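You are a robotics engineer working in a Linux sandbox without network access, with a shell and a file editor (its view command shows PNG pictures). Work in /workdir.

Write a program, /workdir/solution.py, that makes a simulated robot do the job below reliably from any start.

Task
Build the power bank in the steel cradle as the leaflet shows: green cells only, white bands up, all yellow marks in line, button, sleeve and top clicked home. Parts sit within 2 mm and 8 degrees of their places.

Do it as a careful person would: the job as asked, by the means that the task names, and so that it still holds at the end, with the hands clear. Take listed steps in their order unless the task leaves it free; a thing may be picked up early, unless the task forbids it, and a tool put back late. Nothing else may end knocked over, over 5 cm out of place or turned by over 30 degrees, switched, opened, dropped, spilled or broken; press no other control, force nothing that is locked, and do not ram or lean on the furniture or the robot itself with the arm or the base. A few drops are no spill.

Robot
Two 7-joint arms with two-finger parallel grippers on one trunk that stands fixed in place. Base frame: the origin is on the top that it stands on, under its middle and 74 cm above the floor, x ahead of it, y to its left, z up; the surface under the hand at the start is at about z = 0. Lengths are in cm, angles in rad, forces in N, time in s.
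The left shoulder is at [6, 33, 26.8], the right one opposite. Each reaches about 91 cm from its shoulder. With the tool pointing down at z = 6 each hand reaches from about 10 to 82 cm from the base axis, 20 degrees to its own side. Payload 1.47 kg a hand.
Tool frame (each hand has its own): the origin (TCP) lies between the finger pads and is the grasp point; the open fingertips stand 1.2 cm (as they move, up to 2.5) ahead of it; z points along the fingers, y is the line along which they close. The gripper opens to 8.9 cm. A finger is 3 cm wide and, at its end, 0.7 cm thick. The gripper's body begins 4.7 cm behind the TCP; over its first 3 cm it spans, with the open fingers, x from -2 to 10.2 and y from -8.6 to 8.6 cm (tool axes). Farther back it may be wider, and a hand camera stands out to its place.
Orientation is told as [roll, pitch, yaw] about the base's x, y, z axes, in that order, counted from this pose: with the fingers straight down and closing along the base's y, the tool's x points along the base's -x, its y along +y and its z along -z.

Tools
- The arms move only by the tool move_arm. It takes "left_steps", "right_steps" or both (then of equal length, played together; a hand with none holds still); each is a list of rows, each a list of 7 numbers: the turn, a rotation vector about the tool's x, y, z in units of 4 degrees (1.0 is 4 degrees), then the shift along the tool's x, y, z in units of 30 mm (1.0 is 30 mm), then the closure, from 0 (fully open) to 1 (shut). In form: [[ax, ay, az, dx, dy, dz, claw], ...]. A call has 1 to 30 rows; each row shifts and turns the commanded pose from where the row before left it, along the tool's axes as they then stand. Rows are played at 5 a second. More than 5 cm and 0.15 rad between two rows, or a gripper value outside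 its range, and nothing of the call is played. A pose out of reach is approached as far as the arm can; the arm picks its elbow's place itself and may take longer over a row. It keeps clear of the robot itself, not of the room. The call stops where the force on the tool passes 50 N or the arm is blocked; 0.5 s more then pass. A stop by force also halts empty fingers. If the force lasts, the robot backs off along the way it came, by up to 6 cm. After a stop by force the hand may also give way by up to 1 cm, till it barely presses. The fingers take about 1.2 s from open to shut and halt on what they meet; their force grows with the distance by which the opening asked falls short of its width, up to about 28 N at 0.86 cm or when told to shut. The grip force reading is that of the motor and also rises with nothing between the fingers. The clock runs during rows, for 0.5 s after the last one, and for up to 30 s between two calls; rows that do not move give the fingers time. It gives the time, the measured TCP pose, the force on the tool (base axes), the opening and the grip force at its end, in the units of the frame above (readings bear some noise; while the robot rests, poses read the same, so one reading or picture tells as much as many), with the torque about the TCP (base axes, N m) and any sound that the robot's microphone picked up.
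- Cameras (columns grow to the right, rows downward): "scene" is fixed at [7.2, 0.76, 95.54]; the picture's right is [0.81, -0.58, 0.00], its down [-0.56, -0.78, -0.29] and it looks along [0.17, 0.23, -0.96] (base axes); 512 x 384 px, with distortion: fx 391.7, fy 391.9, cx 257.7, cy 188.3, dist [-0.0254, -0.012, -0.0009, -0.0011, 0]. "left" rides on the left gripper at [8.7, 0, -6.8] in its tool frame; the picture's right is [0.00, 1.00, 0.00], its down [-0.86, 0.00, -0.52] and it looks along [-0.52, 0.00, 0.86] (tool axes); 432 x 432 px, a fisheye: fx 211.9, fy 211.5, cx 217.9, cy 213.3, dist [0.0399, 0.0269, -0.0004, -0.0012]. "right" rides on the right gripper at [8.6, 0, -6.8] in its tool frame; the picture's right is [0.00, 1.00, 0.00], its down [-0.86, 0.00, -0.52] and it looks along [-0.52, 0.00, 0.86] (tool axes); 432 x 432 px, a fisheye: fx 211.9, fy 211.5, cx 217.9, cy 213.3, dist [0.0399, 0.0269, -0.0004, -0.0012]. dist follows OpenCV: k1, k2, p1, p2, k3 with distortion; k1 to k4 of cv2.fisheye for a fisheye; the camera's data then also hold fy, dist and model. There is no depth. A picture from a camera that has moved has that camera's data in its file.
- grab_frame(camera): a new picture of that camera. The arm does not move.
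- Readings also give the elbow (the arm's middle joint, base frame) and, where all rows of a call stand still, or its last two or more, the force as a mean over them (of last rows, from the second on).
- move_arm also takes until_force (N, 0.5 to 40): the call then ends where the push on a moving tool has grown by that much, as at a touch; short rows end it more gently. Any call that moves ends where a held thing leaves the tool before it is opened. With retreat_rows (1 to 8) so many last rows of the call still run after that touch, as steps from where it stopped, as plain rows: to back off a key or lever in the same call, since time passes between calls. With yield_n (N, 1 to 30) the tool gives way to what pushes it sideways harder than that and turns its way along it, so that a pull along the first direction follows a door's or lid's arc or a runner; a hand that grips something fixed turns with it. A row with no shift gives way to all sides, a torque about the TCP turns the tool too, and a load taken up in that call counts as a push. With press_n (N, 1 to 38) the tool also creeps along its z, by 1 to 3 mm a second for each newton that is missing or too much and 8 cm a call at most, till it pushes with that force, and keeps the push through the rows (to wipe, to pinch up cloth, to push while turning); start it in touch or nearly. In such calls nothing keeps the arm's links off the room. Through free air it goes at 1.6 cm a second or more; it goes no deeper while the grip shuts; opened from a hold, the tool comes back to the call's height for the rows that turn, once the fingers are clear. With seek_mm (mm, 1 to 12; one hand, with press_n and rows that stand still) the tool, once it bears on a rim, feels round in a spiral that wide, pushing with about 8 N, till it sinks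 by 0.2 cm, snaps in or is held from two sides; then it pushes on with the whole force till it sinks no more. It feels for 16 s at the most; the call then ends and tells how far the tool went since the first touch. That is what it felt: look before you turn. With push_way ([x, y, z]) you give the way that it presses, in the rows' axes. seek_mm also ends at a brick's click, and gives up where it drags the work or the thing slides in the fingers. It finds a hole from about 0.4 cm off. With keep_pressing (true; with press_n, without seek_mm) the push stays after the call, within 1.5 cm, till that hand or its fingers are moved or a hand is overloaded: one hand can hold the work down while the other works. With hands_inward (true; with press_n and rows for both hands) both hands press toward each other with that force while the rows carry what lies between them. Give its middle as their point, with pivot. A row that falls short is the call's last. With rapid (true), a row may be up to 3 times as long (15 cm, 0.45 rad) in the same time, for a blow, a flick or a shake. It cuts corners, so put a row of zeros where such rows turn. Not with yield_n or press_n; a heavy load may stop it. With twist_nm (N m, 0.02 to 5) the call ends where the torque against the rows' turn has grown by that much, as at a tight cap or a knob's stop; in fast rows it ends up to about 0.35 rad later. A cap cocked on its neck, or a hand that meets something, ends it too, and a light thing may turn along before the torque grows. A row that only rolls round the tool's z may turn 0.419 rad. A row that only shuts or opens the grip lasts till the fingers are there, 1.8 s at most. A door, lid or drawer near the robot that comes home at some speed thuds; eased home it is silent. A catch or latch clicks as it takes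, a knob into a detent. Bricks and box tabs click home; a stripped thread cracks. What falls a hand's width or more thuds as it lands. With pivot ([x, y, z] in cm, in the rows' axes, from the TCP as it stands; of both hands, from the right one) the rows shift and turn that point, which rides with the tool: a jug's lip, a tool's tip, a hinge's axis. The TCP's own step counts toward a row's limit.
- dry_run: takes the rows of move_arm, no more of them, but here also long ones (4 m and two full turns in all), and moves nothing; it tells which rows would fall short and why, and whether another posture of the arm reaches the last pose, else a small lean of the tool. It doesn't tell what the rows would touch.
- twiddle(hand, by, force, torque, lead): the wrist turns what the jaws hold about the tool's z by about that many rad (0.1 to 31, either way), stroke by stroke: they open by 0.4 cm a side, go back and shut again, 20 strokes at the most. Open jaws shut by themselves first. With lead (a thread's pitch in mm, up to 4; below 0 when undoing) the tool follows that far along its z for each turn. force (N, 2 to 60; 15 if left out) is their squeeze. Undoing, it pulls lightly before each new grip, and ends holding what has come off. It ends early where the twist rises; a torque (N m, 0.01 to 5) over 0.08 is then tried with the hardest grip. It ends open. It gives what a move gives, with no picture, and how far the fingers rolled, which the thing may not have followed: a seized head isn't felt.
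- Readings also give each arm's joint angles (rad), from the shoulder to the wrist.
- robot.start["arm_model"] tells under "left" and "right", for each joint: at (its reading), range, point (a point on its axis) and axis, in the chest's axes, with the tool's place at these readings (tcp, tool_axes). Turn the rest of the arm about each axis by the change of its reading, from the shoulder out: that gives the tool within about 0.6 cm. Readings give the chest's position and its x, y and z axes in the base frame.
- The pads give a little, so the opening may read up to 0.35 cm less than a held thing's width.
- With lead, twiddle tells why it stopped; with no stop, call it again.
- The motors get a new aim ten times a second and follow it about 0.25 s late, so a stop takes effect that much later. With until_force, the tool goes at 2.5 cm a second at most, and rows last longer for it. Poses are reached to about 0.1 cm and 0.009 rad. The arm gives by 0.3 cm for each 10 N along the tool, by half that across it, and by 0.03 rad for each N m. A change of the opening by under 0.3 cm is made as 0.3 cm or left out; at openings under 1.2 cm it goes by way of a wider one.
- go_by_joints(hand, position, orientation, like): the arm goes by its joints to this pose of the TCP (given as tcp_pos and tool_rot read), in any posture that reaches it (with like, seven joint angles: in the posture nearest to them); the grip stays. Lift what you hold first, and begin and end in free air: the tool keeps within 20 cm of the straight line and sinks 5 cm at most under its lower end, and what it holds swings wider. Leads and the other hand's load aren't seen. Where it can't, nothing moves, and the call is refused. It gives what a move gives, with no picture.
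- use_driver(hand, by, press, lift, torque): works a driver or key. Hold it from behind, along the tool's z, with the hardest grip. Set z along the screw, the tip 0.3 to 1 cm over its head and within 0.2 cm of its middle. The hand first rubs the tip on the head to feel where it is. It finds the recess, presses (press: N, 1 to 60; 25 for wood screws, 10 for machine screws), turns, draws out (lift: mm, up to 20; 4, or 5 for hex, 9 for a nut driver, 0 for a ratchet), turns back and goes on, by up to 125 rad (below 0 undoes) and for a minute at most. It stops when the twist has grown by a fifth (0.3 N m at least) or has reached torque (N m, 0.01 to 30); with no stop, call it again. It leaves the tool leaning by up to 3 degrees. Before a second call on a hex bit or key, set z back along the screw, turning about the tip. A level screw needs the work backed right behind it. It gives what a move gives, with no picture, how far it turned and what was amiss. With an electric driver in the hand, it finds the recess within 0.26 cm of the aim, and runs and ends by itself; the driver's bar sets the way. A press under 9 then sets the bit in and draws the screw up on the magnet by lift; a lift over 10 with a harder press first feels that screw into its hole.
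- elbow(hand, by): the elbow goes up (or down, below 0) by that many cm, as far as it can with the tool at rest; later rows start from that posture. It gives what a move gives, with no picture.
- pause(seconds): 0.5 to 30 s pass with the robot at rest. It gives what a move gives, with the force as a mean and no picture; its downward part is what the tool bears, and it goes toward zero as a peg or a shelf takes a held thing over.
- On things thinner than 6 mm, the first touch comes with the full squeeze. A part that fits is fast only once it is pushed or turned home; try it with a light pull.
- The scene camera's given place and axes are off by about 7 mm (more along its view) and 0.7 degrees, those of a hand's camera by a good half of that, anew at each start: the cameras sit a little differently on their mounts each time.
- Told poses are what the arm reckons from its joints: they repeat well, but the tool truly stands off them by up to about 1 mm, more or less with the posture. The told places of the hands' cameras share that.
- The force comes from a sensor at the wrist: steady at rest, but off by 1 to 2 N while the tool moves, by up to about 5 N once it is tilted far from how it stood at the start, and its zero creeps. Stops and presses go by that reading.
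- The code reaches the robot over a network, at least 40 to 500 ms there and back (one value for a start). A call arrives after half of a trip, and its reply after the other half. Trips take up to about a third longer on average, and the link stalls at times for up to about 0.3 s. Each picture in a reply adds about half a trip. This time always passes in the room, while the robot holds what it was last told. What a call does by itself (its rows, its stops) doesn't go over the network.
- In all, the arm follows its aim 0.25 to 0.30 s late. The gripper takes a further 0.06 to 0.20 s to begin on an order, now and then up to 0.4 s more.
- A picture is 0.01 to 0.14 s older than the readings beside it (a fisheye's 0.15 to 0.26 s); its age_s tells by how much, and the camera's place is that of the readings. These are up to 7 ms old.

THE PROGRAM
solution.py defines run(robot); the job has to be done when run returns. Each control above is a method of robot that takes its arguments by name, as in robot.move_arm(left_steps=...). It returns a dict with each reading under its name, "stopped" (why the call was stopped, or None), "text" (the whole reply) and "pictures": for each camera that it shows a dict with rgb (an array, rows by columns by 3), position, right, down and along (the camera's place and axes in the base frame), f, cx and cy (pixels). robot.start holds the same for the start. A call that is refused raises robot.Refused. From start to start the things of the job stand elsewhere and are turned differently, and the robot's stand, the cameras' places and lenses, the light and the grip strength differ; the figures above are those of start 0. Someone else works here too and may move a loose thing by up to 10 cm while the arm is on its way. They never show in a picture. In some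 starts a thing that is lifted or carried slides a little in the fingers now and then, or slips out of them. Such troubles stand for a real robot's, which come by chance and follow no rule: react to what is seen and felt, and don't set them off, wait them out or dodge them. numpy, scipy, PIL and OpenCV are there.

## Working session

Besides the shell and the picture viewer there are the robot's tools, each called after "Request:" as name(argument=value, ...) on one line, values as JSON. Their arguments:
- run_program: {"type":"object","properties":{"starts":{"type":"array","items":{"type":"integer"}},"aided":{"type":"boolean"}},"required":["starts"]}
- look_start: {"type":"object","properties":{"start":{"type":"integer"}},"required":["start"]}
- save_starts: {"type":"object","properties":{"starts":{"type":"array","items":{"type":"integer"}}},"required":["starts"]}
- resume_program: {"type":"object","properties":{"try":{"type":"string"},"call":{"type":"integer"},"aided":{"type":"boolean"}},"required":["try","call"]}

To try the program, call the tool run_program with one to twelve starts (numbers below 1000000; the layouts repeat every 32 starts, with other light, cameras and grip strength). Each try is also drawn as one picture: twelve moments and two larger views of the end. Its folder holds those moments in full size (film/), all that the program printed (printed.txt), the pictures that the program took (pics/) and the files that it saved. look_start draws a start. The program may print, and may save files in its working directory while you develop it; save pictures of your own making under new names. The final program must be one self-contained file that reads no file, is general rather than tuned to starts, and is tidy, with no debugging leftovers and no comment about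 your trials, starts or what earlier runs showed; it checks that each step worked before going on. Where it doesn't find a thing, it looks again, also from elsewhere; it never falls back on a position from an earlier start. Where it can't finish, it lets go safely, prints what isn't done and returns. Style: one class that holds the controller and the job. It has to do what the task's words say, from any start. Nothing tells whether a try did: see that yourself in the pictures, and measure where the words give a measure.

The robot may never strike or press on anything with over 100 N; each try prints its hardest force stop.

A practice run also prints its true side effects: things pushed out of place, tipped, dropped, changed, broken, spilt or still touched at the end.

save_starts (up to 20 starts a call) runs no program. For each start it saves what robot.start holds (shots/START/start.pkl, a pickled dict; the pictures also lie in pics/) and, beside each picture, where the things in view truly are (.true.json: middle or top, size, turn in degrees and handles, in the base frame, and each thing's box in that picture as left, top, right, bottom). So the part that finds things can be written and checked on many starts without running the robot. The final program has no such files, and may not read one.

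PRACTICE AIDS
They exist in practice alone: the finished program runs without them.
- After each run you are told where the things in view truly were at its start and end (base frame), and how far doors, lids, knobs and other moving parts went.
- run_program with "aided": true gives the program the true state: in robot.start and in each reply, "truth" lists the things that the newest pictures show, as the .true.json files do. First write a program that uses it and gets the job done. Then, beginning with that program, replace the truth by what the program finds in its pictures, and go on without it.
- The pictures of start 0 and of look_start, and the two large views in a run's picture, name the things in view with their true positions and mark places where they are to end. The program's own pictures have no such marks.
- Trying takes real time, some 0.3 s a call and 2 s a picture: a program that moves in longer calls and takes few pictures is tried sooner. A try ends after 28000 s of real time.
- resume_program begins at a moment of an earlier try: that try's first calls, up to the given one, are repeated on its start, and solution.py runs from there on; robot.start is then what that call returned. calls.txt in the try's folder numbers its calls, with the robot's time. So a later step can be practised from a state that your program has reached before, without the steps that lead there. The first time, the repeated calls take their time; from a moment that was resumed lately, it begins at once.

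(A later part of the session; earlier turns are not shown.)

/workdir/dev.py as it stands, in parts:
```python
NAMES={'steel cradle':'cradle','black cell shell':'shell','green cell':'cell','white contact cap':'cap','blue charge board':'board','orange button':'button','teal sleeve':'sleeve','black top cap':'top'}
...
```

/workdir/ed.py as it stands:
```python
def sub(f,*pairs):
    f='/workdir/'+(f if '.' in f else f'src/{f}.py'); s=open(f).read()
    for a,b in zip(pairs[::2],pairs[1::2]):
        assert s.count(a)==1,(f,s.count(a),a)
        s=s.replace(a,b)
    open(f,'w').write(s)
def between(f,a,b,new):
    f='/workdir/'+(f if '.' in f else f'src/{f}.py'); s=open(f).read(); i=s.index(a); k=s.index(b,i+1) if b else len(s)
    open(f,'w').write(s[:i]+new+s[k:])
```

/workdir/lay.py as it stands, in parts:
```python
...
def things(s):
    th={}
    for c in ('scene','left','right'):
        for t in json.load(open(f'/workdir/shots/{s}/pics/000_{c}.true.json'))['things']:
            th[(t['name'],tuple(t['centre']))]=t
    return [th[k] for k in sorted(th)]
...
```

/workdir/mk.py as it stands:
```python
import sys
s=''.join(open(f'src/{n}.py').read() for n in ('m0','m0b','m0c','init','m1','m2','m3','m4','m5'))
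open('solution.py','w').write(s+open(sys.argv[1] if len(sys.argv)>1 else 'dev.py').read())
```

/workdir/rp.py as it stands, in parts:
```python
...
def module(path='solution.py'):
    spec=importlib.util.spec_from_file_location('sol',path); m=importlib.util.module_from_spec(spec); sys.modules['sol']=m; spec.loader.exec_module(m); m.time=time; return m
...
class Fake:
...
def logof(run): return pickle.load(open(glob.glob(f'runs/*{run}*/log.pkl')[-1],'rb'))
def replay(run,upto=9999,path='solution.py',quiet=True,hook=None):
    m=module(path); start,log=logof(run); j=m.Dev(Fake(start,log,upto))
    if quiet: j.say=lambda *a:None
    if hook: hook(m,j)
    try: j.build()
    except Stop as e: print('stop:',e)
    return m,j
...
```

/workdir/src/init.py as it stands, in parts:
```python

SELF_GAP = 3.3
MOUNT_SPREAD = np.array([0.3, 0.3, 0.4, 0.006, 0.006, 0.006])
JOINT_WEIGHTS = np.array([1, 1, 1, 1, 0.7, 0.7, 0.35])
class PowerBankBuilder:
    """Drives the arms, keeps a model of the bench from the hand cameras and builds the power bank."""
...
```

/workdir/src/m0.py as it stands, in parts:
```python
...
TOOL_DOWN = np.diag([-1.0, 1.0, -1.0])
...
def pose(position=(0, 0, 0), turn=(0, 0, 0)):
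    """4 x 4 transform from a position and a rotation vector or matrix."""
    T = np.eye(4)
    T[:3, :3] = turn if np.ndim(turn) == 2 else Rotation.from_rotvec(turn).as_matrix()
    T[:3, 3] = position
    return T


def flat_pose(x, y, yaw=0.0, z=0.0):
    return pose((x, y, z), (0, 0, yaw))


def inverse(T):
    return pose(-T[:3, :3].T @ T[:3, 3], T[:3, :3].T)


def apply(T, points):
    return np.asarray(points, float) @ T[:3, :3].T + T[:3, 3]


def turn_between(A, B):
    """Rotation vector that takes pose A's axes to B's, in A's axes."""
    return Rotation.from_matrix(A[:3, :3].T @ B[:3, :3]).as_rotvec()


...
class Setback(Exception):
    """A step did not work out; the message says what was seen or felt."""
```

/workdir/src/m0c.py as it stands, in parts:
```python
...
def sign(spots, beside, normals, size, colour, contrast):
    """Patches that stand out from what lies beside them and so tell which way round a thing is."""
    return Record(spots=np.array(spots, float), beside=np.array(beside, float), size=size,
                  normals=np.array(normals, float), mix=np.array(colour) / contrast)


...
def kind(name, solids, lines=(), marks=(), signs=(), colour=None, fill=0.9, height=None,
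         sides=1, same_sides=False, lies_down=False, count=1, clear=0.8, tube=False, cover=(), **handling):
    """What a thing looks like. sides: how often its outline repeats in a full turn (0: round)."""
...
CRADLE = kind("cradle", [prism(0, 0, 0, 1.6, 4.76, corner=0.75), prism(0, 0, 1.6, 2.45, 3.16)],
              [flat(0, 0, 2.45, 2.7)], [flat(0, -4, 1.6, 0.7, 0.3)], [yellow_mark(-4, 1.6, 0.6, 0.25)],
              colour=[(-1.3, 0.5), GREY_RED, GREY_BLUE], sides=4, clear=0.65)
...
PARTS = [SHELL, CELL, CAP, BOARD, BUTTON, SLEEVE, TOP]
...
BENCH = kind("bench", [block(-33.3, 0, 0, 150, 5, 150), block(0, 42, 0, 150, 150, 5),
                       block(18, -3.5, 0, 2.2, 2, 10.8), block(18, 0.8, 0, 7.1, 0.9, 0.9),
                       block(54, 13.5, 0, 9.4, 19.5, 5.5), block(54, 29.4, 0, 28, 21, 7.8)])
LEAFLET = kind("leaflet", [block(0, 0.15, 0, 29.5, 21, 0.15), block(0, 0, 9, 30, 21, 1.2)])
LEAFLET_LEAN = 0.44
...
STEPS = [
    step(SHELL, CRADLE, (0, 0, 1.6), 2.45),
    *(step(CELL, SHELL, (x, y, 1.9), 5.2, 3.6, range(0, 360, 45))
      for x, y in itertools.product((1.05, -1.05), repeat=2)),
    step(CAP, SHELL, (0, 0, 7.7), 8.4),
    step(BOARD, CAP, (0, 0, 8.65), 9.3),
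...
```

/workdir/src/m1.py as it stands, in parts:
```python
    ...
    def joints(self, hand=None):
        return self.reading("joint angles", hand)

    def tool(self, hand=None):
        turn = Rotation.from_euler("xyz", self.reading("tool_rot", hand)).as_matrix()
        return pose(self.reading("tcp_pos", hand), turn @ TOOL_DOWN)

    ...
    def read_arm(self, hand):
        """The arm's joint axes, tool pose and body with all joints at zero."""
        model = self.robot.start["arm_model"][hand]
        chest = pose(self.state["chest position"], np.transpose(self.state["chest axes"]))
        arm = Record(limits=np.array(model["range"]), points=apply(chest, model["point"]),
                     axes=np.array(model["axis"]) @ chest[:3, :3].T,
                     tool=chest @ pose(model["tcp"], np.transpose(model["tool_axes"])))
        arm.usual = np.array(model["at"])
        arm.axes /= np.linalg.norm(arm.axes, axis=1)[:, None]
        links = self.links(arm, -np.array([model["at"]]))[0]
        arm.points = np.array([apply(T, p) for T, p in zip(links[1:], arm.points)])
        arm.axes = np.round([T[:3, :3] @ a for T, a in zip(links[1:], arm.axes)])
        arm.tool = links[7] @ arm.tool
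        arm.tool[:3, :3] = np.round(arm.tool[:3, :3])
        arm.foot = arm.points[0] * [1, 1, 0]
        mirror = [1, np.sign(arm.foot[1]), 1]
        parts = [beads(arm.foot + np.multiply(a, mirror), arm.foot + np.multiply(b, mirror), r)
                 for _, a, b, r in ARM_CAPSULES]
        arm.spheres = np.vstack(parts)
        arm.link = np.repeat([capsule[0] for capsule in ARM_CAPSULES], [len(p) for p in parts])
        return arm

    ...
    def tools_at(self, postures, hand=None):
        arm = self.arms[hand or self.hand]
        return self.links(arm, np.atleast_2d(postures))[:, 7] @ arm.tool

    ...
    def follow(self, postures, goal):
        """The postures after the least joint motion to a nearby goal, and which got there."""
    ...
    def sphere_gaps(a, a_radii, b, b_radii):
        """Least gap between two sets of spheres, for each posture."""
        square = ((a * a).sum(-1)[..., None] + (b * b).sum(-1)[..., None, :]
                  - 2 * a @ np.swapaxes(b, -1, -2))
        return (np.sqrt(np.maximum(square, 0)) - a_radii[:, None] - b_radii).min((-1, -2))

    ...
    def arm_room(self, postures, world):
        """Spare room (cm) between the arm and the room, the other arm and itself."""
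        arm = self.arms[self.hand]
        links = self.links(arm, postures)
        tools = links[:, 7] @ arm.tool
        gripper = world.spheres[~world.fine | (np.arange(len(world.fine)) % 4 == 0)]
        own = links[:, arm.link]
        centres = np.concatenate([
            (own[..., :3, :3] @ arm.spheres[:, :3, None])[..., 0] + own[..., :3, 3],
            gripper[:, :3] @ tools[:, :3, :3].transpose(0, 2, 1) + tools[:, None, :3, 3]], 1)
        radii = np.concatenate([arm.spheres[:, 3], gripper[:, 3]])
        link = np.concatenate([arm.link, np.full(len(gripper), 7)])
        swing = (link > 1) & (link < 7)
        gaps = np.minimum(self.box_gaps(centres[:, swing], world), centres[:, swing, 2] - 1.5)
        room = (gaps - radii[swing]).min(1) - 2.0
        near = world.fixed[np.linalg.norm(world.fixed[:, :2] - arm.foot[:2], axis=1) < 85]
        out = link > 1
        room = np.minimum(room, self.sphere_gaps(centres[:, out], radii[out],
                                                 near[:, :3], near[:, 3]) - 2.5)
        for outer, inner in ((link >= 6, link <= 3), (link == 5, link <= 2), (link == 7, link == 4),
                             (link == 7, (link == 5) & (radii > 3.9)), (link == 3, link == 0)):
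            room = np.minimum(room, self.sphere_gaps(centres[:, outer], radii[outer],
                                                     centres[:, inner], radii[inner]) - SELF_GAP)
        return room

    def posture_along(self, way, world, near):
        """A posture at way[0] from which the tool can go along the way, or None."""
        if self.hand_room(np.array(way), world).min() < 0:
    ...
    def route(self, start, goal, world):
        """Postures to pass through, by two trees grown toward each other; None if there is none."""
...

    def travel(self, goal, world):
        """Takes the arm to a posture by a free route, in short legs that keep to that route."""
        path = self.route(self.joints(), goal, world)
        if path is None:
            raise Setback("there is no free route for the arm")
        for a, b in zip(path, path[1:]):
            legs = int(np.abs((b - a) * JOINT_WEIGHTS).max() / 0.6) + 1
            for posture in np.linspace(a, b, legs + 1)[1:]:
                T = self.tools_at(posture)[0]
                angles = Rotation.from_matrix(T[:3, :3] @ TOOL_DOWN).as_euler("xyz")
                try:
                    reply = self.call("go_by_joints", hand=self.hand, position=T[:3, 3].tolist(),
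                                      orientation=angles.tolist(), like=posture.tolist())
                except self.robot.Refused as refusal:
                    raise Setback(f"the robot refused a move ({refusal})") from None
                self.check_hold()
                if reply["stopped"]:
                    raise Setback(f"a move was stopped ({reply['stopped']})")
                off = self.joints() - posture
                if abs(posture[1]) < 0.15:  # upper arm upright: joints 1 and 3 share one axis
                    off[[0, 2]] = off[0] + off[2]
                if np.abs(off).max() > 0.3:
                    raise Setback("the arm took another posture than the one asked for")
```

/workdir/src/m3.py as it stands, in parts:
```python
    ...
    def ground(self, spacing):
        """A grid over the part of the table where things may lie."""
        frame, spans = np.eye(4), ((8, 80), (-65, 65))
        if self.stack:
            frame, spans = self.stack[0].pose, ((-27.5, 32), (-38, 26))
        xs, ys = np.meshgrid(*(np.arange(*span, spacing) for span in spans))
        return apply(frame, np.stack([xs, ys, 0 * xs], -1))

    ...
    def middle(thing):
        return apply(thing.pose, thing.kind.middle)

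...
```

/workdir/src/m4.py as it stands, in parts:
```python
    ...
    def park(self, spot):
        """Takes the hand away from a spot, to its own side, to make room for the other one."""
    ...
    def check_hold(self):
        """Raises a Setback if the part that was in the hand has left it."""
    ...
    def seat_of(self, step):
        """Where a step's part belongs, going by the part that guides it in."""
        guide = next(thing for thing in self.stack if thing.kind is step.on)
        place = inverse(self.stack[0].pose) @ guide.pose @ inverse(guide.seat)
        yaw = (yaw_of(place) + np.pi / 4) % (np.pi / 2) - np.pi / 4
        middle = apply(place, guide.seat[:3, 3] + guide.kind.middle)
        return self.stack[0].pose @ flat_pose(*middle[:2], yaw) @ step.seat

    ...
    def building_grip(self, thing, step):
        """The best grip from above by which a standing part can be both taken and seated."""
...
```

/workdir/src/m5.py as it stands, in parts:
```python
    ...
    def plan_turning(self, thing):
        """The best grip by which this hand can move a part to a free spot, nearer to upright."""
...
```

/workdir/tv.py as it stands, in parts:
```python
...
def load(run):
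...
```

```bash
cd /workdir; head -40 runs/015_start107/dev.txt | cut -c1-260; python3 - <<'E'
import rp,numpy as np
s,log=rp.logof('015_start107')
for i in list(range(26,34))+list(range(60,72)):
    c,a,r=log[i]
    print(i+1,c,r.get('t'),r.get('left_tcp_pos'),r.get('left_tool_rot'),r.get('left_opening'),r.get('stopped'),[l for l in r['text'].split('\n') if 'heard' in l])
E
```

```text
[3 t6 p1] look_for 343 True [ 2.39 -2.34 14.97] lack ['shell', 'cell', 'cap', 'button', 'top'] n 9 cpu 3.4
[7 t15 p2] look_for 320 True [ -9.58 -12.89  14.99] lack ['cell', 'button'] n 10 cpu 2.6
[11 t25 p3] look_for 200 True [15.05 -9.96 15.01] lack [] n 10 cpu 2.4
[16 t35 p4] look_for 4 True [-9.11 14.93 15.03] lack [] n 10 cpu 1.6
[16 t35 p4] == take left shell err [-0.05  0.05 -0.  ] -0.3 tilt 0/0 [-19.64   1.19   1.8 ] cost 1.9
[30 t60 p8]   held s0.39 [ 0.01 -0.    0.  ] [-0.02  0.45  0.11] shell err [-0.05  0.02 -0.01] -0.5 tilt 0/0
[31 t64 p8]     move_arm  tcp [-19.52   1.19  12.61] foot 8.72 F [ 0.2 -0.1 -0.1] op 1.88 ['heard: thud', 'stopped in row 6 (left hand): the held thing left the tool']
[31 t64 p8] LOSE shell [-19.53   1.21  10.52] 0 shell err [0.02 0.03 8.72] -0.3 tilt 0/0
Setback: the shell slipped out of the fingers.
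[33 t68 p8]     go_by_joints  tcp [-19.56   1.18  12.67]  F [ 0.3 -0.2 -0.1] op 0.0 ['stopped (left hand): the held thing left the tool']
Setback: a move was stopped (stopped (left hand): the held thing left the tool; the commanded pose is now the measured one).
[36 t72 p9] look_for 136 True [-12.59  -4.6   15.05] lack ['shell'] n 10 cpu 3.2
[39 t81 p10] look_for 94 True [-12.62  -4.58  20.99] lack [] n 10 cpu 2.1
[43 t89 p11] look_for 8 True [-8.87 -7.36 14.99] lack [] n 10 cpu 3.0
[46 t95 p12] look_for 6 True [-16.76 -15.79  14.99] lack [] n 10 cpu 1.7
[50 t103 p13] look_for 4 True [-14.92   9.54  15.01] lack [] n 10 cpu 2.0
[50 t103 p13] == take left shell err [-0.02  0.11 -0.  ] -0.4 tilt 0/0 [-19.86   1.49   1.8 ] cost 1.9
[64 t128 p17]   held s0.48 [ 0.06 -0.    0.01] [-0.02  0.85 -0.03] shell err [-0.07  0.05 -0.01] 0.2 tilt 1/0
[67 t137 p17] LOSE shell [-0.03 -0.07 10.8 ] 0 shell err [19.72 -1.54  9.  ] 168.3 tilt 0/0
Setback: the shell slipped out of the fingers.
[72 t147 p18] LOSE cell [ 9.3  -7.77  3.25] 8 cell err [ 0.1  -0.05 -0.05] 0.0 tilt 0/0
[72 t147 p18] look_for 144 True [ 5.04  1.03 14.98] lack ['shell', 'cell'] n 8 cpu 5.2
[74 t158 p18]     go_by_joints  tcp [17.41 -8.41 14.97]  F [ 0.  -0.5  0. ] op 1.68 ['stopped (left hand): the held thing left the tool']
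Setback: a move was stopped (stopped (left hand): the held thing left the tool; the commanded pose is now the measured one).
[77 t162 p19] look_for 126 True [ 11.63 -14.01  14.97] lack ['shell', 'cell'] n 9 cpu 3.5
[81 t170 p20] look_for 49 True [ 5.06  0.99 15.02] lack ['shell'] n 9 cpu 3.2
[85 t179 p21] look_for 38 True [-6.95 -7.29 14.98] lack ['shell'] n 9 cpu 2.1
[88 t186 p22] look_for 31 True [ -3.99 -16.24  14.99] lack ['shell'] n 9 cpu 2.7
[92 t195 p23] look_for 27 True [ 7.35 -4.93 15.  ] lack ['shell'] n 9 cpu 3.2
[98 t210 p24] look_for 25 True [ 7.32 -5.01 20.98] lack ['shell'] n 9 cpu 2.4
[102 t219 p25] look_for 24 True [ 7.26 -4.93 15.  ] lack ['shell'] n 9 cpu 2.3
[105 t225 p26] look_for 24 True [ 7.31 -4.93 21.03] lack ['shell'] n 9 cpu 2.2
[108 t230 p27] look_for 24 True [ 1.59  0.68 21.01] lack ['shell'] n 9 cpu 2.2
[111 t236 p28] look_for 24 True [ 1.59  0.67 15.05] lack ['shell'] n 9 cpu 1.9
[115 t246 p29] look_for 24 True [ 1.61  0.69 15.01] lack ['shell'] n 9 cpu 2.0
[119 t252 p30] look_for 24 True [ 7.25 -4.88 14.99] lack ['shell'] n 9 cpu 2.3
[123 t259 p31] look_for 22 True [ 1.61  0.73 15.05] lack ['shell'] n 9 cpu 1.9
[127 t266 p32] look_for 22 True [ 7.26 -4.9  15.01] lack ['shell'] n 9 cpu 2.2
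[131 t273 p33] look_for 22 True [ 7.27 -4.92 21.05] lack ['shell'] n 9 cpu 1.8
[135 t281 p34] look_for 21 True [ 7.3  -4.94 15.04] lack ['shell'] n 9 cpu 2.5
27 move_arm 56.5 [71.02, 44.43, 3.86] [0.0, 0.0, 2.576] 6.41 None []
28 move_arm 58.3 [71.03, 44.43, 3.88] [0.0, 0.0, 2.576] 5.01 None []
29 pause 59.7 [71.03, 44.43, 3.88] [0.0, 0.0, 2.576] 5.01 None []
30 grab_frame None None None None None []
31 move_arm 63.5 [70.99, 44.38, 12.61] [0.002, -0.002, 2.579] 1.88 stopped in row 6 (left hand): the held thing left the tool; the commanded pose is now the measured one ['heard: thud']
32 pause 66.4 [71.01, 44.41, 12.67] [0.0, 0.0, 2.579] 0.0 None []
33 go_by_joints 68.0 [71.01, 44.41, 12.67] [0.0, 0.0, 2.579] 0.0 stopped (left hand): the held thing left the tool; the commanded pose is now the measured one []
34 go_by_joints 71.2 [61.98, 43.55, 15.05] [-0.003, -0.002, 1.569] 0.0 None []
61 move_arm 124.6 [71.32, 44.38, 3.95] [0.002, -0.002, 2.568] 6.44 None []
62 move_arm 126.5 [71.36, 44.43, 3.94] [0.002, -0.002, 2.569] 5.01 None []
63 pause 127.8 [71.36, 44.43, 3.94] [0.002, -0.002, 2.569] 5.01 None []
64 grab_frame None None None None None []
65 move_arm 131.1 [71.36, 44.38, 12.77] [0.002, -0.002, 2.568] 5.01 None []
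66 go_by_joints 134.2 [65.58, 36.42, 14.55] [0.038, -0.017, -2.274] 5.01 None []
67 go_by_joints 137.0 [56.32, 31.48, 12.95] [0.002, -0.018, -0.78] 4.51 None []
68 pause 139.8 [56.34, 31.47, 12.94] [0.002, -0.018, -0.782] 4.51 None []
69 go_by_joints 143.6 [55.03, 29.2, 14.05] [0.012, -0.012, -1.963] 4.51 None []
70 go_by_joints 145.9 [53.52, 27.08, 14.98] [0.005, 0.0, -3.138] 4.51 None []
71 pause 147.2 [53.53, 27.09, 14.98] [0.005, 0.0, -3.137] 4.51 None []
72 grab_frame None None None None None []
```

```bash
cd /workdir; cat > tmp_a.py <<'E'
import rp,numpy as np,glob,pickle
m=rp.module()
out=[]
for f in sorted(glob.glob('runs/01[2-5]*/log.pkl')):
    s,log=pickle.load(open(f,'rb'))
    j=m.PowerBankBuilder(rp.Fake(s,log,0))
    for i,(c,a,r) in enumerate(log[:600]):
        hand='left' if 'left_steps' in a else 'right'
        if c=='move_arm' and 'press_n' not in a and 'leant' not in r['text']:
            j.hand=hand; q0=j.joints(); T0=j.tool(); j.state.update(r); q1=j.joints(); T1=j.tool()
            rows=np.array(a[hand+'_steps']); d=np.linalg.norm(T1[:3,3]-T0[:3,3])
            arm=j.arms[hand]
            off=m.inverse(T0)@j.tools_at(q0)[0]
            q=q0[None].copy()
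            for u in np.linspace(0,1,6)[1:]:
                G=m.pose(T0[:3,3]+u*(T1[:3,3]-T0[:3,3]),(T0@m.pose(turn=u*m.turn_between(T0,T1)))[:3,:3])@off
                q,_=j.follow(q,G)
            out.append((f[5:17],i+1,hand,len(rows),d,q0,q1,q1-q[0]))
        else: j.state.update({k:v for k,v in r.items()})
    del log
pickle.dump(out,open('v/null.pkl','wb'))
print(len(out))
big=[o for o in out if np.abs(o[7]).max()>0.08]
print(len(big))
for o in big[:70]: print(o[0],o[1],o[2][0],o[3],'%.1f'%o[4],o[5],o[7])
E
python3 tmp_a.py
```

```text
924
9
015_start112 358 l 1 0.2 [-0.3   0.17  0.34  2.   -0.06  0.98  0.85] [-0.08  0.01  0.08 -0.   -0.02  0.    0.01]
015_start121 262 l 5 1.4 [-0.19  0.16  0.2   2.1  -0.04  0.87  2.4 ] [-0.08  0.    0.09  0.   -0.02 -0.    0.02]
015_start200 126 l 11 2.9 [ 0.21 -0.39 -0.63  2.81  2.87 -0.85 -2.78] [ 0.32 -0.13 -0.23  0.02 -0.17 -0.05  0.27]
015_start200 179 l 11 3.2 [ 2.17 -0.39 -0.85  2.79  2.88 -0.89 -2.6 ] [ 0.22 -0.15 -0.14  0.02 -0.17 -0.04  0.25]
015_start200 186 l 6 8.1 [ 2.5  -0.39 -1.16  2.82  2.77 -0.78 -2.48] [ 0.28 -0.24 -0.11  0.03 -0.15 -0.11  0.33]
015_start203 238 l 6 8.8 [-0.47 -0.07 -0.02  2.62  0.01  0.6   2.64] [-0.08 -0.    0.08  0.    0.03 -0.   -0.02]
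015_start212 97 l 11 2.8 [ 0.93 -0.41 -0.64  2.82  2.89 -0.84 -2.61] [ 0.26 -0.1  -0.18  0.01 -0.14 -0.04  0.22]
015_start212 104 l 6 8.8 [ 1.23 -0.41 -0.92  2.85  2.77 -0.75 -2.46] [ 0.47 -0.35 -0.17  0.05 -0.22 -0.18  0.51]
015_start212 233 l 12 6.6 [ 0.17 -0.45 -0.89  2.7   2.65 -0.8  -2.18] [ 0.03 -0.04 -0.    0.01 -0.07 -0.01  0.09]
```

```bash
cd /workdir; cat > tmp_a.py <<'E'
import pickle,numpy as np
np.set_printoptions(precision=2,suppress=True,linewidth=200)
out=pickle.load(open('v/null.pkl','rb'))
lo=np.array([-3.05,-2.02,-3.05,-0.05,-3.05,-1.66,-3.05]);hi=np.array([3.05,2.06,3.05,3.16,3.05,3.11,3.05])
for k in range(7):
  for a,b in ((0,.15),(.15,.25),(.25,.35),(.35,.45),(.45,.6),(.6,.9)):
    c=[o for o in out if o[4]>2 and a<=min(o[5][k]-lo[k],hi[k]-o[5][k])<b]
    if c:
        d=np.array([o[7][k]*np.sign((lo[k]+hi[k])/2-o[5][k]) for o in c]); e=[np.abs(o[7]).max() for o in c]
        print('joint',k+1,(a,b),len(c),'inward drift med %.3f max %.3f'%(np.median(d),d.max()),'any med %.3f'%np.median(e))
E
python3 tmp_a.py; cat t_reach.py | head -50
```

```text
joint 1 (0.45, 0.6) 1 inward drift med -0.280 max -0.280 any med 0.332
joint 1 (0.6, 0.9) 1 inward drift med -0.225 max -0.225 any med 0.253
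joint 2 (0.6, 0.9) 2 inward drift med -0.004 max 0.004 any med 0.030
joint 4 (0, 0.15) 6 inward drift med 0.001 max 0.003 any med 0.006
joint 4 (0.15, 0.25) 17 inward drift med -0.000 max 0.002 any med 0.007
joint 4 (0.25, 0.35) 33 inward drift med 0.000 max 0.002 any med 0.007
joint 4 (0.35, 0.45) 15 inward drift med -0.000 max 0.002 any med 0.006
joint 4 (0.45, 0.6) 31 inward drift med -0.001 max 0.001 any med 0.007
joint 4 (0.6, 0.9) 21 inward drift med 0.000 max 0.006 any med 0.006
joint 5 (0.15, 0.25) 3 inward drift med 0.167 max 0.174 any med 0.260
joint 5 (0.25, 0.35) 2 inward drift med 0.186 max 0.222 any med 0.419
joint 5 (0.35, 0.45) 3 inward drift med 0.019 max 0.069 any med 0.025
joint 6 (0.6, 0.9) 6 inward drift med -0.038 max -0.003 any med 0.257
joint 7 (0, 0.15) 1 inward drift med 0.000 max 0.000 any med 0.013
joint 7 (0.15, 0.25) 2 inward drift med 0.005 max 0.012 any med 0.030
joint 7 (0.25, 0.35) 5 inward drift med 0.004 max 0.266 any med 0.012
joint 7 (0.35, 0.45) 8 inward drift med 0.000 max 0.219 any med 0.005
joint 7 (0.45, 0.6) 26 inward drift med 0.002 max 0.507 any med 0.008
joint 7 (0.6, 0.9) 61 inward drift med 0.001 max 0.085 any med 0.005
import pickle,time,json,sys
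from lay import things
src=open('src/m0.py').read()+'''
SELF_GAP=1.0
JOINT_WEIGHTS=np.array([1,1,1,1,.7,.7,.35])
class Job:
    def __init__(self,robot):
        self.robot=robot; self.state=dict(robot.start); self.hand='left'; self.claw={'left':0.,'right':0.}
        self.arms={h:self.read_arm(h) for h in ('left','right')}; self.random=np.random.default_rng(0)
    def furniture(self):
        B=[((-35,0,50),(5,150,150)),((0,42,50),(150,5,150)),((18,-3.5,1.1),(2,10.8,1.1)),((18,.8,3.5),(.9,.9,3.5)),((54,13.5,4.7),(19.5,5.5,4.7)),((54,29.4,14),(21,7.8,14))]
        out=[(self.cradle@pose(c),np.array(h,float)) for c,h in B]
        out.append((self.cradle@pose((0,22.5,13.3),(-0.42,0,0)),np.array([21,.6,14.6])))
        return out
    def boxes_of(self,t): return [(t.pose@pose((0,0,t.size[2]/2)),np.array(t.size)/2)]
'''+open('src/m1.py').read()
exec(src)
np.set_printoptions(precision=2,suppress=True,linewidth=200)
def cradle_of(s):
    T=things(s)
    for t in T:
        if t['name']=='steel cradle': return flat_pose(*t['centre'][:2],np.radians(t['yaw']))
    m=[t for t in T if t['name']=='bench meter'][0]
    return flat_pose(*m['centre'][:2],np.radians(m['yaw']))@flat_pose(-40.5,-13.5)
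if __name__=='__main__':
  L=pickle.load(open('runs/004_start0/log.pkl','rb'))
  j=Job(Record(start=L[0][2])); j.cradle=cradle_of(0); j.things=[]
  for n,k,r in L[:0]:
    j.state.update(r); w=j.surroundings(8.88); q=j.joints()
    t=time.time(); Q=j.postures_for(j.tool()); t=time.time()-t
    print(r['left_tcp_pos'],j.arm_room(q[None],w),len(Q),np.abs(Q-q).max(1).min(),np.abs(j.tools_at(Q)-j.tool()).max(),t)
  names={'black cell shell':(5,1.6),'green cell':(1.8,5.2),'white contact cap':(4.5,.15),'blue charge board':(2.7,.5),'orange button':(1.2,.15),'teal sleeve':(5,3.4),'black top cap':(5,.15)}
  for s in range(15,32):
    d=pickle.load(open(f'shots/{s}/start.pkl','rb')); j=Job(Record(start=d)); j.cradle=cradle_of(s)
    j.state['right_joint angles']=[0.602,-0.553,-0.134,2.224,-0.068,1.466,-2.646]; j.state['right_tcp_pos']=[35,-20,34]
    j.things=[Record(name=t['name'],size=t['size'],pose=flat_pose(*t['centre'][:2],np.radians(t['yaw'])),id=i) for i,t in enumerate(things(s)) if t['name'] in names]
    for t in j.things: t.__class__
    allth=list(j.things); out=[]; t0=time.time()
    cr=Record(id=-1,name='cr',size=(9.6,9.6,2.4),pose=j.cradle); 
    order=sorted(allth,key=lambda t:list(names).index(t.name))
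    for n,t in enumerate(order):
        j.things=[cr]+order[n+1:]; wd,z=names[t.name]; w=j.surroundings(wd+1.2); res=None
        yaws=np.arange(0,360,30) if wd<2 else (0,180) if wd<3 else (0,90,180,270)
        for lean in (0,15,-15,30,-30,40,-40):
            for y in yaws:
                G=t.pose@flat_pose(0,0,np.radians(y+90),z+1.5*abs(np.sin(np.radians(lean))))@pose(turn=TOOL_DOWN)@pose(turn=(0,np.radians(lean),0))@pose((0,0,-tip_ahead(wd)))
                r=j.posture_along([G@pose((0,0,-h)) for h in (7,5,3,1.5,0)],w,j.joints())
                if r and (res is None or r.cost<res[2]): res=(lean,int(y),round(float(r.cost),1),round(float(r.room),1))
            if res: break
        if res is None or res[0] or res[2]>3.5: out.append((t.name,t.pose[:2,3].tolist(),res))
```

```bash
cd /workdir; cat > tmp_a.py <<'E'
import rp,numpy as np,pickle
def hook(m,j):
    t=j.travel
    def travel(goal,world):
        if j.ncall>=190: print(j.ncall,'goal',goal, j.tools_at(goal)[0][:3,3])
        return t(goal,world)
    j.travel=travel
    c=j.call
    def call(control,**a):
        if j.ncall>=190 and control=='go_by_joints': print(j.ncall,np.array(a['like']),np.array(a['position']),np.array(a['orientation']))
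        return c(control,**a)
    j.call=call
m,j=rp.replay('015_start200',194,hook=hook)
E
time python3 tmp_a.py; cat runs/015_start200/calls.txt | tail -8; cat runs/015_start200/printed.txt | tail
```

```text
Setback: a move was stopped (stopped (left hand): the arm was blocked (forearm on something outside); the commanded pose is now the measured one).
Setback: a move was stopped (stopped (left hand): the arm was blocked (forearm on something outside); the commanded pose is now the measured one).
Setback: a move was stopped (stopped (left hand): the arm was blocked (forearm on something outside); the commanded pose is now the measured one).
191 goal [ 0.34 -0.44 -0.16  2.75 -0.22  0.58 -2.8 ] [42.09 26.9  16.26]
191 [ 2.08 -0.83 -0.86  2.58  2.18 -0.77 -2.2 ] [27.86  7.72 19.79] [0.19 0.52 2.31]
192 [ 1.79 -0.52 -0.53  2.93  1.56 -0.24 -2.58] [24.16  3.46 13.28] [-0.55  0.38  0.87]
193 [ 1.37 -0.47 -0.55  2.89  1.17 -0.03 -2.52] [33.98  6.9  14.87] [-0.62  0.35  0.89]
stop: diverged at 193: go_by_joints vs move_arm
187 363.4 s move_arm
188 364.3 s move_arm
189 365.2 s move_arm
190 366.2 s move_arm
191 367.1 s move_arm
192 371.7 s go_by_joints
193 376.0 s go_by_joints
194 377.1 s move_arm
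stack 4 setbacks 22
real	2m20.907s
user	2m11.867s
sys	0m7.118s
```

```bash
cd /workdir; python3 - <<'E'
from ed import *
sub('m1','''        arm.usual = np.array(model["at"])
''','''        arm.usual = np.array(model["at"])
        arm.limits[4] = np.clip(arm.limits[4], -FOREARM_ROLL, FOREARM_ROLL)
''','''            room = np.minimum(room, self.sphere_gaps(centres[:, outer], radii[outer],
                                                     centres[:, inner], radii[inner]) - SELF_GAP)
        return room
''','''            room = np.minimum(room, self.sphere_gaps(centres[:, outer], radii[outer],
                                                     centres[:, inner], radii[inner]) - SELF_GAP)
        for shunned in arm.shunned:
            room = np.minimum(room, 20 * (np.abs((postures - shunned) * JOINT_WEIGHTS).max(1) - 0.15))
        return room
''','''        arm = Record(limits=np.array(model["range"]), points=apply(chest, model["point"]),
''','''        arm = Record(limits=np.array(model["range"]), points=apply(chest, model["point"]), shunned=[],
''')
between('m1','    def travel(self',None,'''    def move_joints(self, posture):
        """One short leg of a route; tells whether the arm has taken that posture."""
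        T, before = self.tools_at(posture)[0], self.joints()
        angles = Rotation.from_matrix(T[:3, :3] @ TOOL_DOWN).as_euler("xyz")
        try:
            reply = self.call("go_by_joints", hand=self.hand, position=T[:3, 3].tolist(),
                              orientation=angles.tolist(), like=posture.tolist())
        except self.robot.Refused:
            self.arms[self.hand].shunned.append(0.3 * before + 0.7 * posture)
            return False
        self.check_hold()
        if reply["stopped"] and "left the tool" not in reply["stopped"]:
            self.arms[self.hand].shunned.append(0.5 * (self.joints() + posture))
            self.move_joints(before)
            return False
        off = self.joints() - posture
        if abs(posture[1]) < 0.15:  # with the upper arm upright, joints 1 and 3 share one axis
            off[[0, 2]] = off[0] + off[2]
        return not reply["stopped"] and np.abs(off).max() < 0.3

    def travel(self, goal, world):
        """Takes the arm to a posture by a free route, in short legs that keep to that route."""
        for _ in range(4):
            path = self.route(self.joints(), goal, world)
            if path is None:
                break
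            legs = [np.linspace(a, b, int(np.abs((b - a) * JOINT_WEIGHTS).max() / 0.6) + 2)[1:]
                    for a, b in zip(path, path[1:])]
            if all(self.move_joints(posture) for posture in np.vstack(legs)):
                return
        self.arms[self.hand].shunned.append(goal)
        raise Setback("there is no free route for the arm")

''')
sub('init','SELF_GAP = 3.3\n','''SELF_GAP = 3.3  # cm that the links keep from each other
FOREARM_ROLL = 2.62  # rad; beyond it the robot swings the elbow out by itself
''')
E
cat > cover.py <<'E'
"""offline planning harness"""
import rp,pickle,sys,time,numpy as np
from lay import things
m=rp.module(); globals().update({k:v for k,v in vars(m).items() if not k.startswith('__')})
KN={k.name:k for k in PARTS}
def cradle_of(s):
    T=things(s)
    for t in T:
        if t['name']=='steel cradle': return flat_pose(*t['centre'][:2],np.radians(t['yaw']))
    t=[t for t in T if t['name']=='bench meter'][0]
    return flat_pose(*t['centre'][:2],np.radians(t['yaw']))@flat_pose(-40.5,-13.5)
class Sim(m.PowerBankBuilder):
    def put(s,q,hand=None):
        h=hand or s.hand; T=s.tools_at(q,h)[0]
        s.state[h+'_joint angles']=list(q); s.state[h+'_tcp_pos']=T[:3,3]; s.state[h+'_tool_rot']=Rotation.from_matrix(T[:3,:3]@TOOL_DOWN).as_euler('xyz')
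    def travel(s,goal,world):
        if s.routes and s.route(s.joints(),goal,world) is None: raise Setback('no route')
        s.put(goal)
def setup(s,routes=False,parts=True):
    j=Sim(rp.Fake(pickle.load(open(f'shots/{s}/start.pkl','rb')),[],0)); j.routes=routes
    C=cradle_of(s); j.stack=[Record(kind=CRADLE,pose=C,seat=np.eye(4),sightings=[])]
    T=things(s); lf=[t for t in T if 'leaflet' in t['name']]
    j.fixtures=[Record(kind=BENCH,pose=C),Record(kind=LEAFLET,pose=C@flat_pose(0,15.5)@pose(turn=(-LEAFLET_LEAN,0,0)))]
    j.loose=[Record(kind=KN[m.NAMES[t['name']]],pose=flat_pose(*t['centre'][:2],np.radians(t['yaw'])),sightings=[]) for t in T if parts and m.NAMES.get(t['name']) in KN]
    patches=j.ground(3.0).reshape(-1,3); x,y,_=apply(inverse(C),patches).T
    j.patches=patches[((y<15)|(x>22))&(np.maximum(abs(x),abs(y))>5)&((abs(x-18)>2.5)|(abs(y+3.5)>11))]; j.unseen=np.zeros(len(j.patches))
    j.main,j.helper=sorted(j.arms,key=lambda h:np.linalg.norm(j.arms[h].foot-C[:3,3]))
    j.hand=j.helper; j.park(C[:3,3]); j.hand=j.main
    return j
def L(j,p): return apply(inverse(j.stack[0].pose),p)
def desc(g,t):
    T=t.pose@g.tool; return 'lean %.0f room %.1f q5 %.1f'%(np.degrees(np.arcsin(T[2,0])),g.plan.room,g.plan.posture[4])
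if __name__=='__main__':
  for s in map(int,sys.argv[1:]):
    j=setup(s); t0=time.time(); out=[]
    for st in STEPS:
        c=[t for t in j.loose if t.kind is st.kind]
        if c:
            t=c[0]; g=j.building_grip(t,st)
            if not g:
                r='%s at %s base %s:'%(t.kind.name,L(j,t.pose[:3,3])[:2],t.pose[:2,3]); keep=dict(j.state)
                g=j.plan_turning(t); r+=' main '+(desc(g,t) if g else 'NONE')
                j.park(j.middle(t)); j.hand=j.helper
                g=j.plan_turning(t); r+=' | helper '+(desc(g,t) if g else 'NONE')
                j.state=keep; j.hand=j.main; out.append(r)
            j.loose=[x for x in j.loose if x is not t]
        else: out.append('unseen '+st.kind.name)
        j.stack.append(Record(kind=st.kind,pose=j.seat_of(st),seat=st.seat,sightings=[]))
    print(s,j.stack[0].pose[:2,3],'%.0fs'%(time.time()-t0),*['\n    '+o for o in out],flush=True)
E
python3 mk.py; (python3 cover.py 2 5 8 13 18 20 > v/c1.txt 2>&1 &  python3 cover.py 0 21 23 24 30 6 12 17 31 > v/c2.txt 2>&1; wait); cat v/c1.txt v/c2.txt
```

```text
2 [32.6 27. ] 41s 
    top at [ 14.5 -29.3] base [ 3.3 12.5]: main lean -30 room 0.2 q5 2.5 | helper NONE
5 [32.6 27. ] 19s
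8 [32.6 27. ] 90s 
    cell at [  3.3 -23.1] base [ 9.5 23.7]: main lean -15 room 1.0 q5 2.5 | helper lean -35 room 2.0 q5 -0.8 
    cell at [-12.3 -17.6] base [15.  39.3]: main lean -10 room 0.8 q5 -2.6 | helper lean 65 room 0.6 q5 1.3 
    board at [ 16.  -27.6] base [ 5. 11.]: main lean -5 room 0.3 q5 2.0 | helper NONE
13 [32.6 27. ] 19s 
    unseen cell
18 [32.6 37. ] 38s 
    cell at [ 13.3 -30.6] base [ 2.  23.7]: main lean -15 room 1.0 q5 2.4 | helper lean -20 room 0.4 q5 -0.9
20 [27.6 42. ] 99s 
    cell at [ 10.7 -10.8] base [16.8 31.3]: main lean -10 room 1.4 q5 2.4 | helper lean 65 room 0.9 q5 0.5 
    button at [  1.3 -22.8] base [ 4.8 40.7]: main NONE | helper NONE 
    top at [  4.4 -10.9] base [16.7 37.6]: main lean -5 room 0.3 q5 2.5 | helper NONE
0 [32.6 27. ] 50s 
    shell at [-18.   -9.4] base [23.2 45. ]: main lean 20 room 3.4 q5 -0.1 | helper NONE 
    top at [3.4 9.3] base [41.9 23.6]: main lean 5 room 4.0 q5 0.1 | helper lean 20 room 4.0 q5 0.2
21 [32.6 27. ] 21s
23 [32.6 47. ] 68s 
    cell at [  4.  -22.6] base [10. 43.]: main lean -15 room 1.9 q5 2.5 | helper NONE
24 [32.6 27. ] 55s 
    cap at [ -1.3 -17.5] base [15.1 28.3]: main lean -20 room 0.0 q5 -2.5 | helper NONE 
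    board at [  6.9 -29.5] base [ 3.1 20.1]: main lean 15 room 0.4 q5 2.3 | helper lean 35 room 1.1 q5 0.7 
    top at [-20.2 -11. ] base [21.6 47.2]: main lean 5 room 0.3 q5 0.3 | helper lean 35 room 1.8 q5 -0.3
30 [22.6 27. ] 52s 
    cap at [  4.4 -20.7] base [ 1.9 22.6]: main lean -10 room 0.6 q5 2.4 | helper lean 45 room 0.9 q5 -1.9 
    board at [-21.1   3.8] base [26.4 48.1]: main lean -5 room 0.7 q5 0.4 | helper NONE 
    button at [24.7 11. ] base [33.6  2.3]: main lean 0 room 3.2 q5 0.5 | helper lean 0 room 3.9 q5 -0.0
6 [32.6 47. ] 49s 
    sleeve at [-22.8  -6.9] base [25.7 69.8]: main lean -10 room 2.1 q5 -0.1 | helper NONE
12 [32.6 47. ] 38s
17 [32.6 47. ] 54s 
    board at [ 12.3 -13. ] base [19.6 34.7]: main lean -5 room 1.4 q5 2.5 | helper NONE
31 [32.6 47. ] 38s 
    cell at [24.7 20.7] base [53.3 22.3]: main lean -5 room 0.2 q5 -0.3 | helper lean -25 room 2.2 q5 -0.2 
    top at [-2.7 10. ] base [42.6 49.7]: main lean 15 room 1.5 q5 -0.0 | helper NONE
```

```bash
cd /workdir; cat t_self.py; cat x5.py | head -60; ls runs | head -30
```

```text
from t_reach import *
D=pickle.load(open(sys.argv[1],'rb'))
j=Job(Record(start=pickle.load(open('shots/10/start.pkl','rb'))))
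arm=j.arms['left']
def pairs(q,op):
    L=j.links(arm,q[None])[0]; T=L[7]@arm.tool
    body,pads=j.hand_spheres(op); g=np.vstack([body,pads])
    C=np.vstack([[apply(L[i],s[:3]) for i,s in zip(arm.link,arm.spheres)],apply(T,g[:,:3])]); R=np.r_[arm.spheres[:,3],g[:,3]]
    lk=np.r_[arm.link,np.where(g[:,0]>1.9,8,7)]
    G=np.linalg.norm(C[:,None]-C,axis=2)-R[:,None]-R
    out=[]
    for a in range(9):
        for b in range(a+3,9):
            if (a,b) in ((5,8),(4,7),(4,8)) or a<4: out.append((round(float(G[lk==a][:,lk==b].min()),1),a,b))
    return sorted(out)[:3]
for k,op,x,q in D:
    if k=='edge': print(k,q,pairs(q,op))
for k,op,x,q in D:
    if k=='fail': print(k,x,pairs(x,op),'from',q,pairs(q,op)[0])
print(sorted([pairs(q,op)[0] for k,op,x,q in D if k in('ok','other')])[:20])
legs=pickle.load(open(sys.argv[1].replace('data','legs'),'rb'))
oks=[]
for a,b,c,op in legs:
    g=min(pairs(q,op)[0] for q in np.linspace(a,b,8))
    if c is None or np.abs(c-b).max()>0.15: print('BAD',a,b,c,g,j.tools_at(a)[0,:3,3],j.tools_at(b)[0,:3,3],j.tools_at(b)[0,2,2].round(2))
    else: oks.append(g)
print(len(oks),sorted(oks)[:40])

def run(robot):
    import pickle
    np.set_printoptions(precision=2,suppress=True,linewidth=200)
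    j=Job(robot); C=flat_pose(56.29,31.38,np.radians(-135)); j.claw['left']=1.0
    def show(tag):
        r=j.call('pause',seconds=1); T=j.tool(); F=T[:3,:3].T@r['left_ft_force']; M=T[:3,:3].T@r['left_wrist_torque']*100
        print(tag,'pos',apply(inverse(C),T[:3,3]),'yaw',round(np.degrees(yaw_of(inverse(C)@T)),1),'Flocal',C[:3,:3].T@r['left_ft_force'],'Ftool',F,'M',M,'p',np.cross(F,M)/(F@F+1e-9))
    show('start')
    for yaw in (33,0,-33,-60):
        j.line(C@flat_pose(-10,-12,yaw_of(inverse(C)@j.tool()@pose(turn=TOOL_DOWN)),14)@pose(turn=TOOL_DOWN))
        j.line(C@flat_pose(-10,-12,np.radians(yaw),14)@pose(turn=TOOL_DOWN)); j.line(C@flat_pose(-14,-12,np.radians(yaw),14)@pose(turn=TOOL_DOWN))
        r=j.line(C@flat_pose(-27,-12,np.radians(yaw),14)@pose(turn=TOOL_DOWN),0.5,until_force=3)
        show('touch %d'%yaw)
        if r['stopped']: j.line(pose(C[:3,:3]@[-.25,0,0])@j.tool(),0.1); show('   push')
003_start0
004_start0
005_start0
006_start10
007_start10
008_start1
009_start103
009_start107
009_start110
009_start111
009_start112
009_start115
010_start110
011_start110
012_start103
012_start107
012_start111
012_start112
012_start115
012_start118
012_start121
012_start122
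013_start118
014_start200
014_start203
015_start107
015_start112
015_start121
015_start200
015_start203
```

Request:
look_start(start=20)

```text
t: 0.0
left_tcp_pos: [15.26, 60.89, 31.6]
left_tool_rot: [-0.001, 0.0, 0.002]
left_ft_force: [0.0, 0.0, 0.0]
left_wrist_torque: [0.0, 0.0, 0.0]
left_opening: 8.88
left_grip_force: 0.0
left_joint angles: [-1.134, -0.639, -0.084, 2.349, -0.051, 1.431, 1.948]
left_elbow: [-0.01, 21.21, 53.41]
right_tcp_pos: [46.26, 2.04, 24.15]
right_tool_rot: [0.0, 0.0, -0.002]
right_ft_force: [0.0, 0.0, 0.0]
right_wrist_torque: [0.0, 0.0, 0.0]
right_opening: 8.88
right_grip_force: 0.2
right_joint angles: [0.543, 0.208, 0.192, 1.749, -0.042, 1.189, -2.395]
right_elbow: [15.01, -26.4, 54.4]
chest position: [-0.0, 0.02, 26.81]
chest axes: [[1.0, -0.0002, 0.0], [0.0002, 1.0, 0.0], [0.0, 0.0, 1.0]]
pictures: runs/016_start20/pics/000_scene.png, runs/016_start20/pics/000_right.png, runs/016_start20/pics/000_left.png
```

View /workdir/runs/016_start20/pics/000_scene.png

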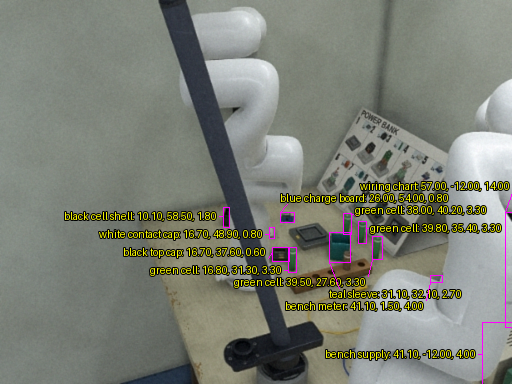

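```bash
cd /workdir; ls runs/005_start0 runs/006_start10 runs/007_start10; for r in 006_start10 007_start10; do python3 t_self.py runs/$r/data.pkl 2>&1 | cut -c1-250 | head -50; done
```

```text
runs/005_start0:
calls.txt
film
film.png
log.pkl
pics
printed.txt
solution.py

runs/006_start10:
calls.txt
data.pkl
film
film.png
pics
printed.txt
solution.py

runs/007_start10:
calls.txt
data.pkl
film
film.png
legs.pkl
pics
printed.txt
solution.py
Traceback (most recent call last):
  File "/workdir/t_self.py", line 3, in <module>
    j=Job(Record(start=pickle.load(open('shots/10/start.pkl','rb'))))
  File "<string>", line 86, in __init__
  File "<string>", line 149, in read_arm
NameError: name 'FOREARM_ROLL' is not defined
Traceback (most recent call last):
  File "/workdir/t_self.py", line 3, in <module>
    j=Job(Record(start=pickle.load(open('shots/10/start.pkl','rb'))))
  File "<string>", line 86, in __init__
  File "<string>", line 149, in read_arm
NameError: name 'FOREARM_ROLL' is not defined
```

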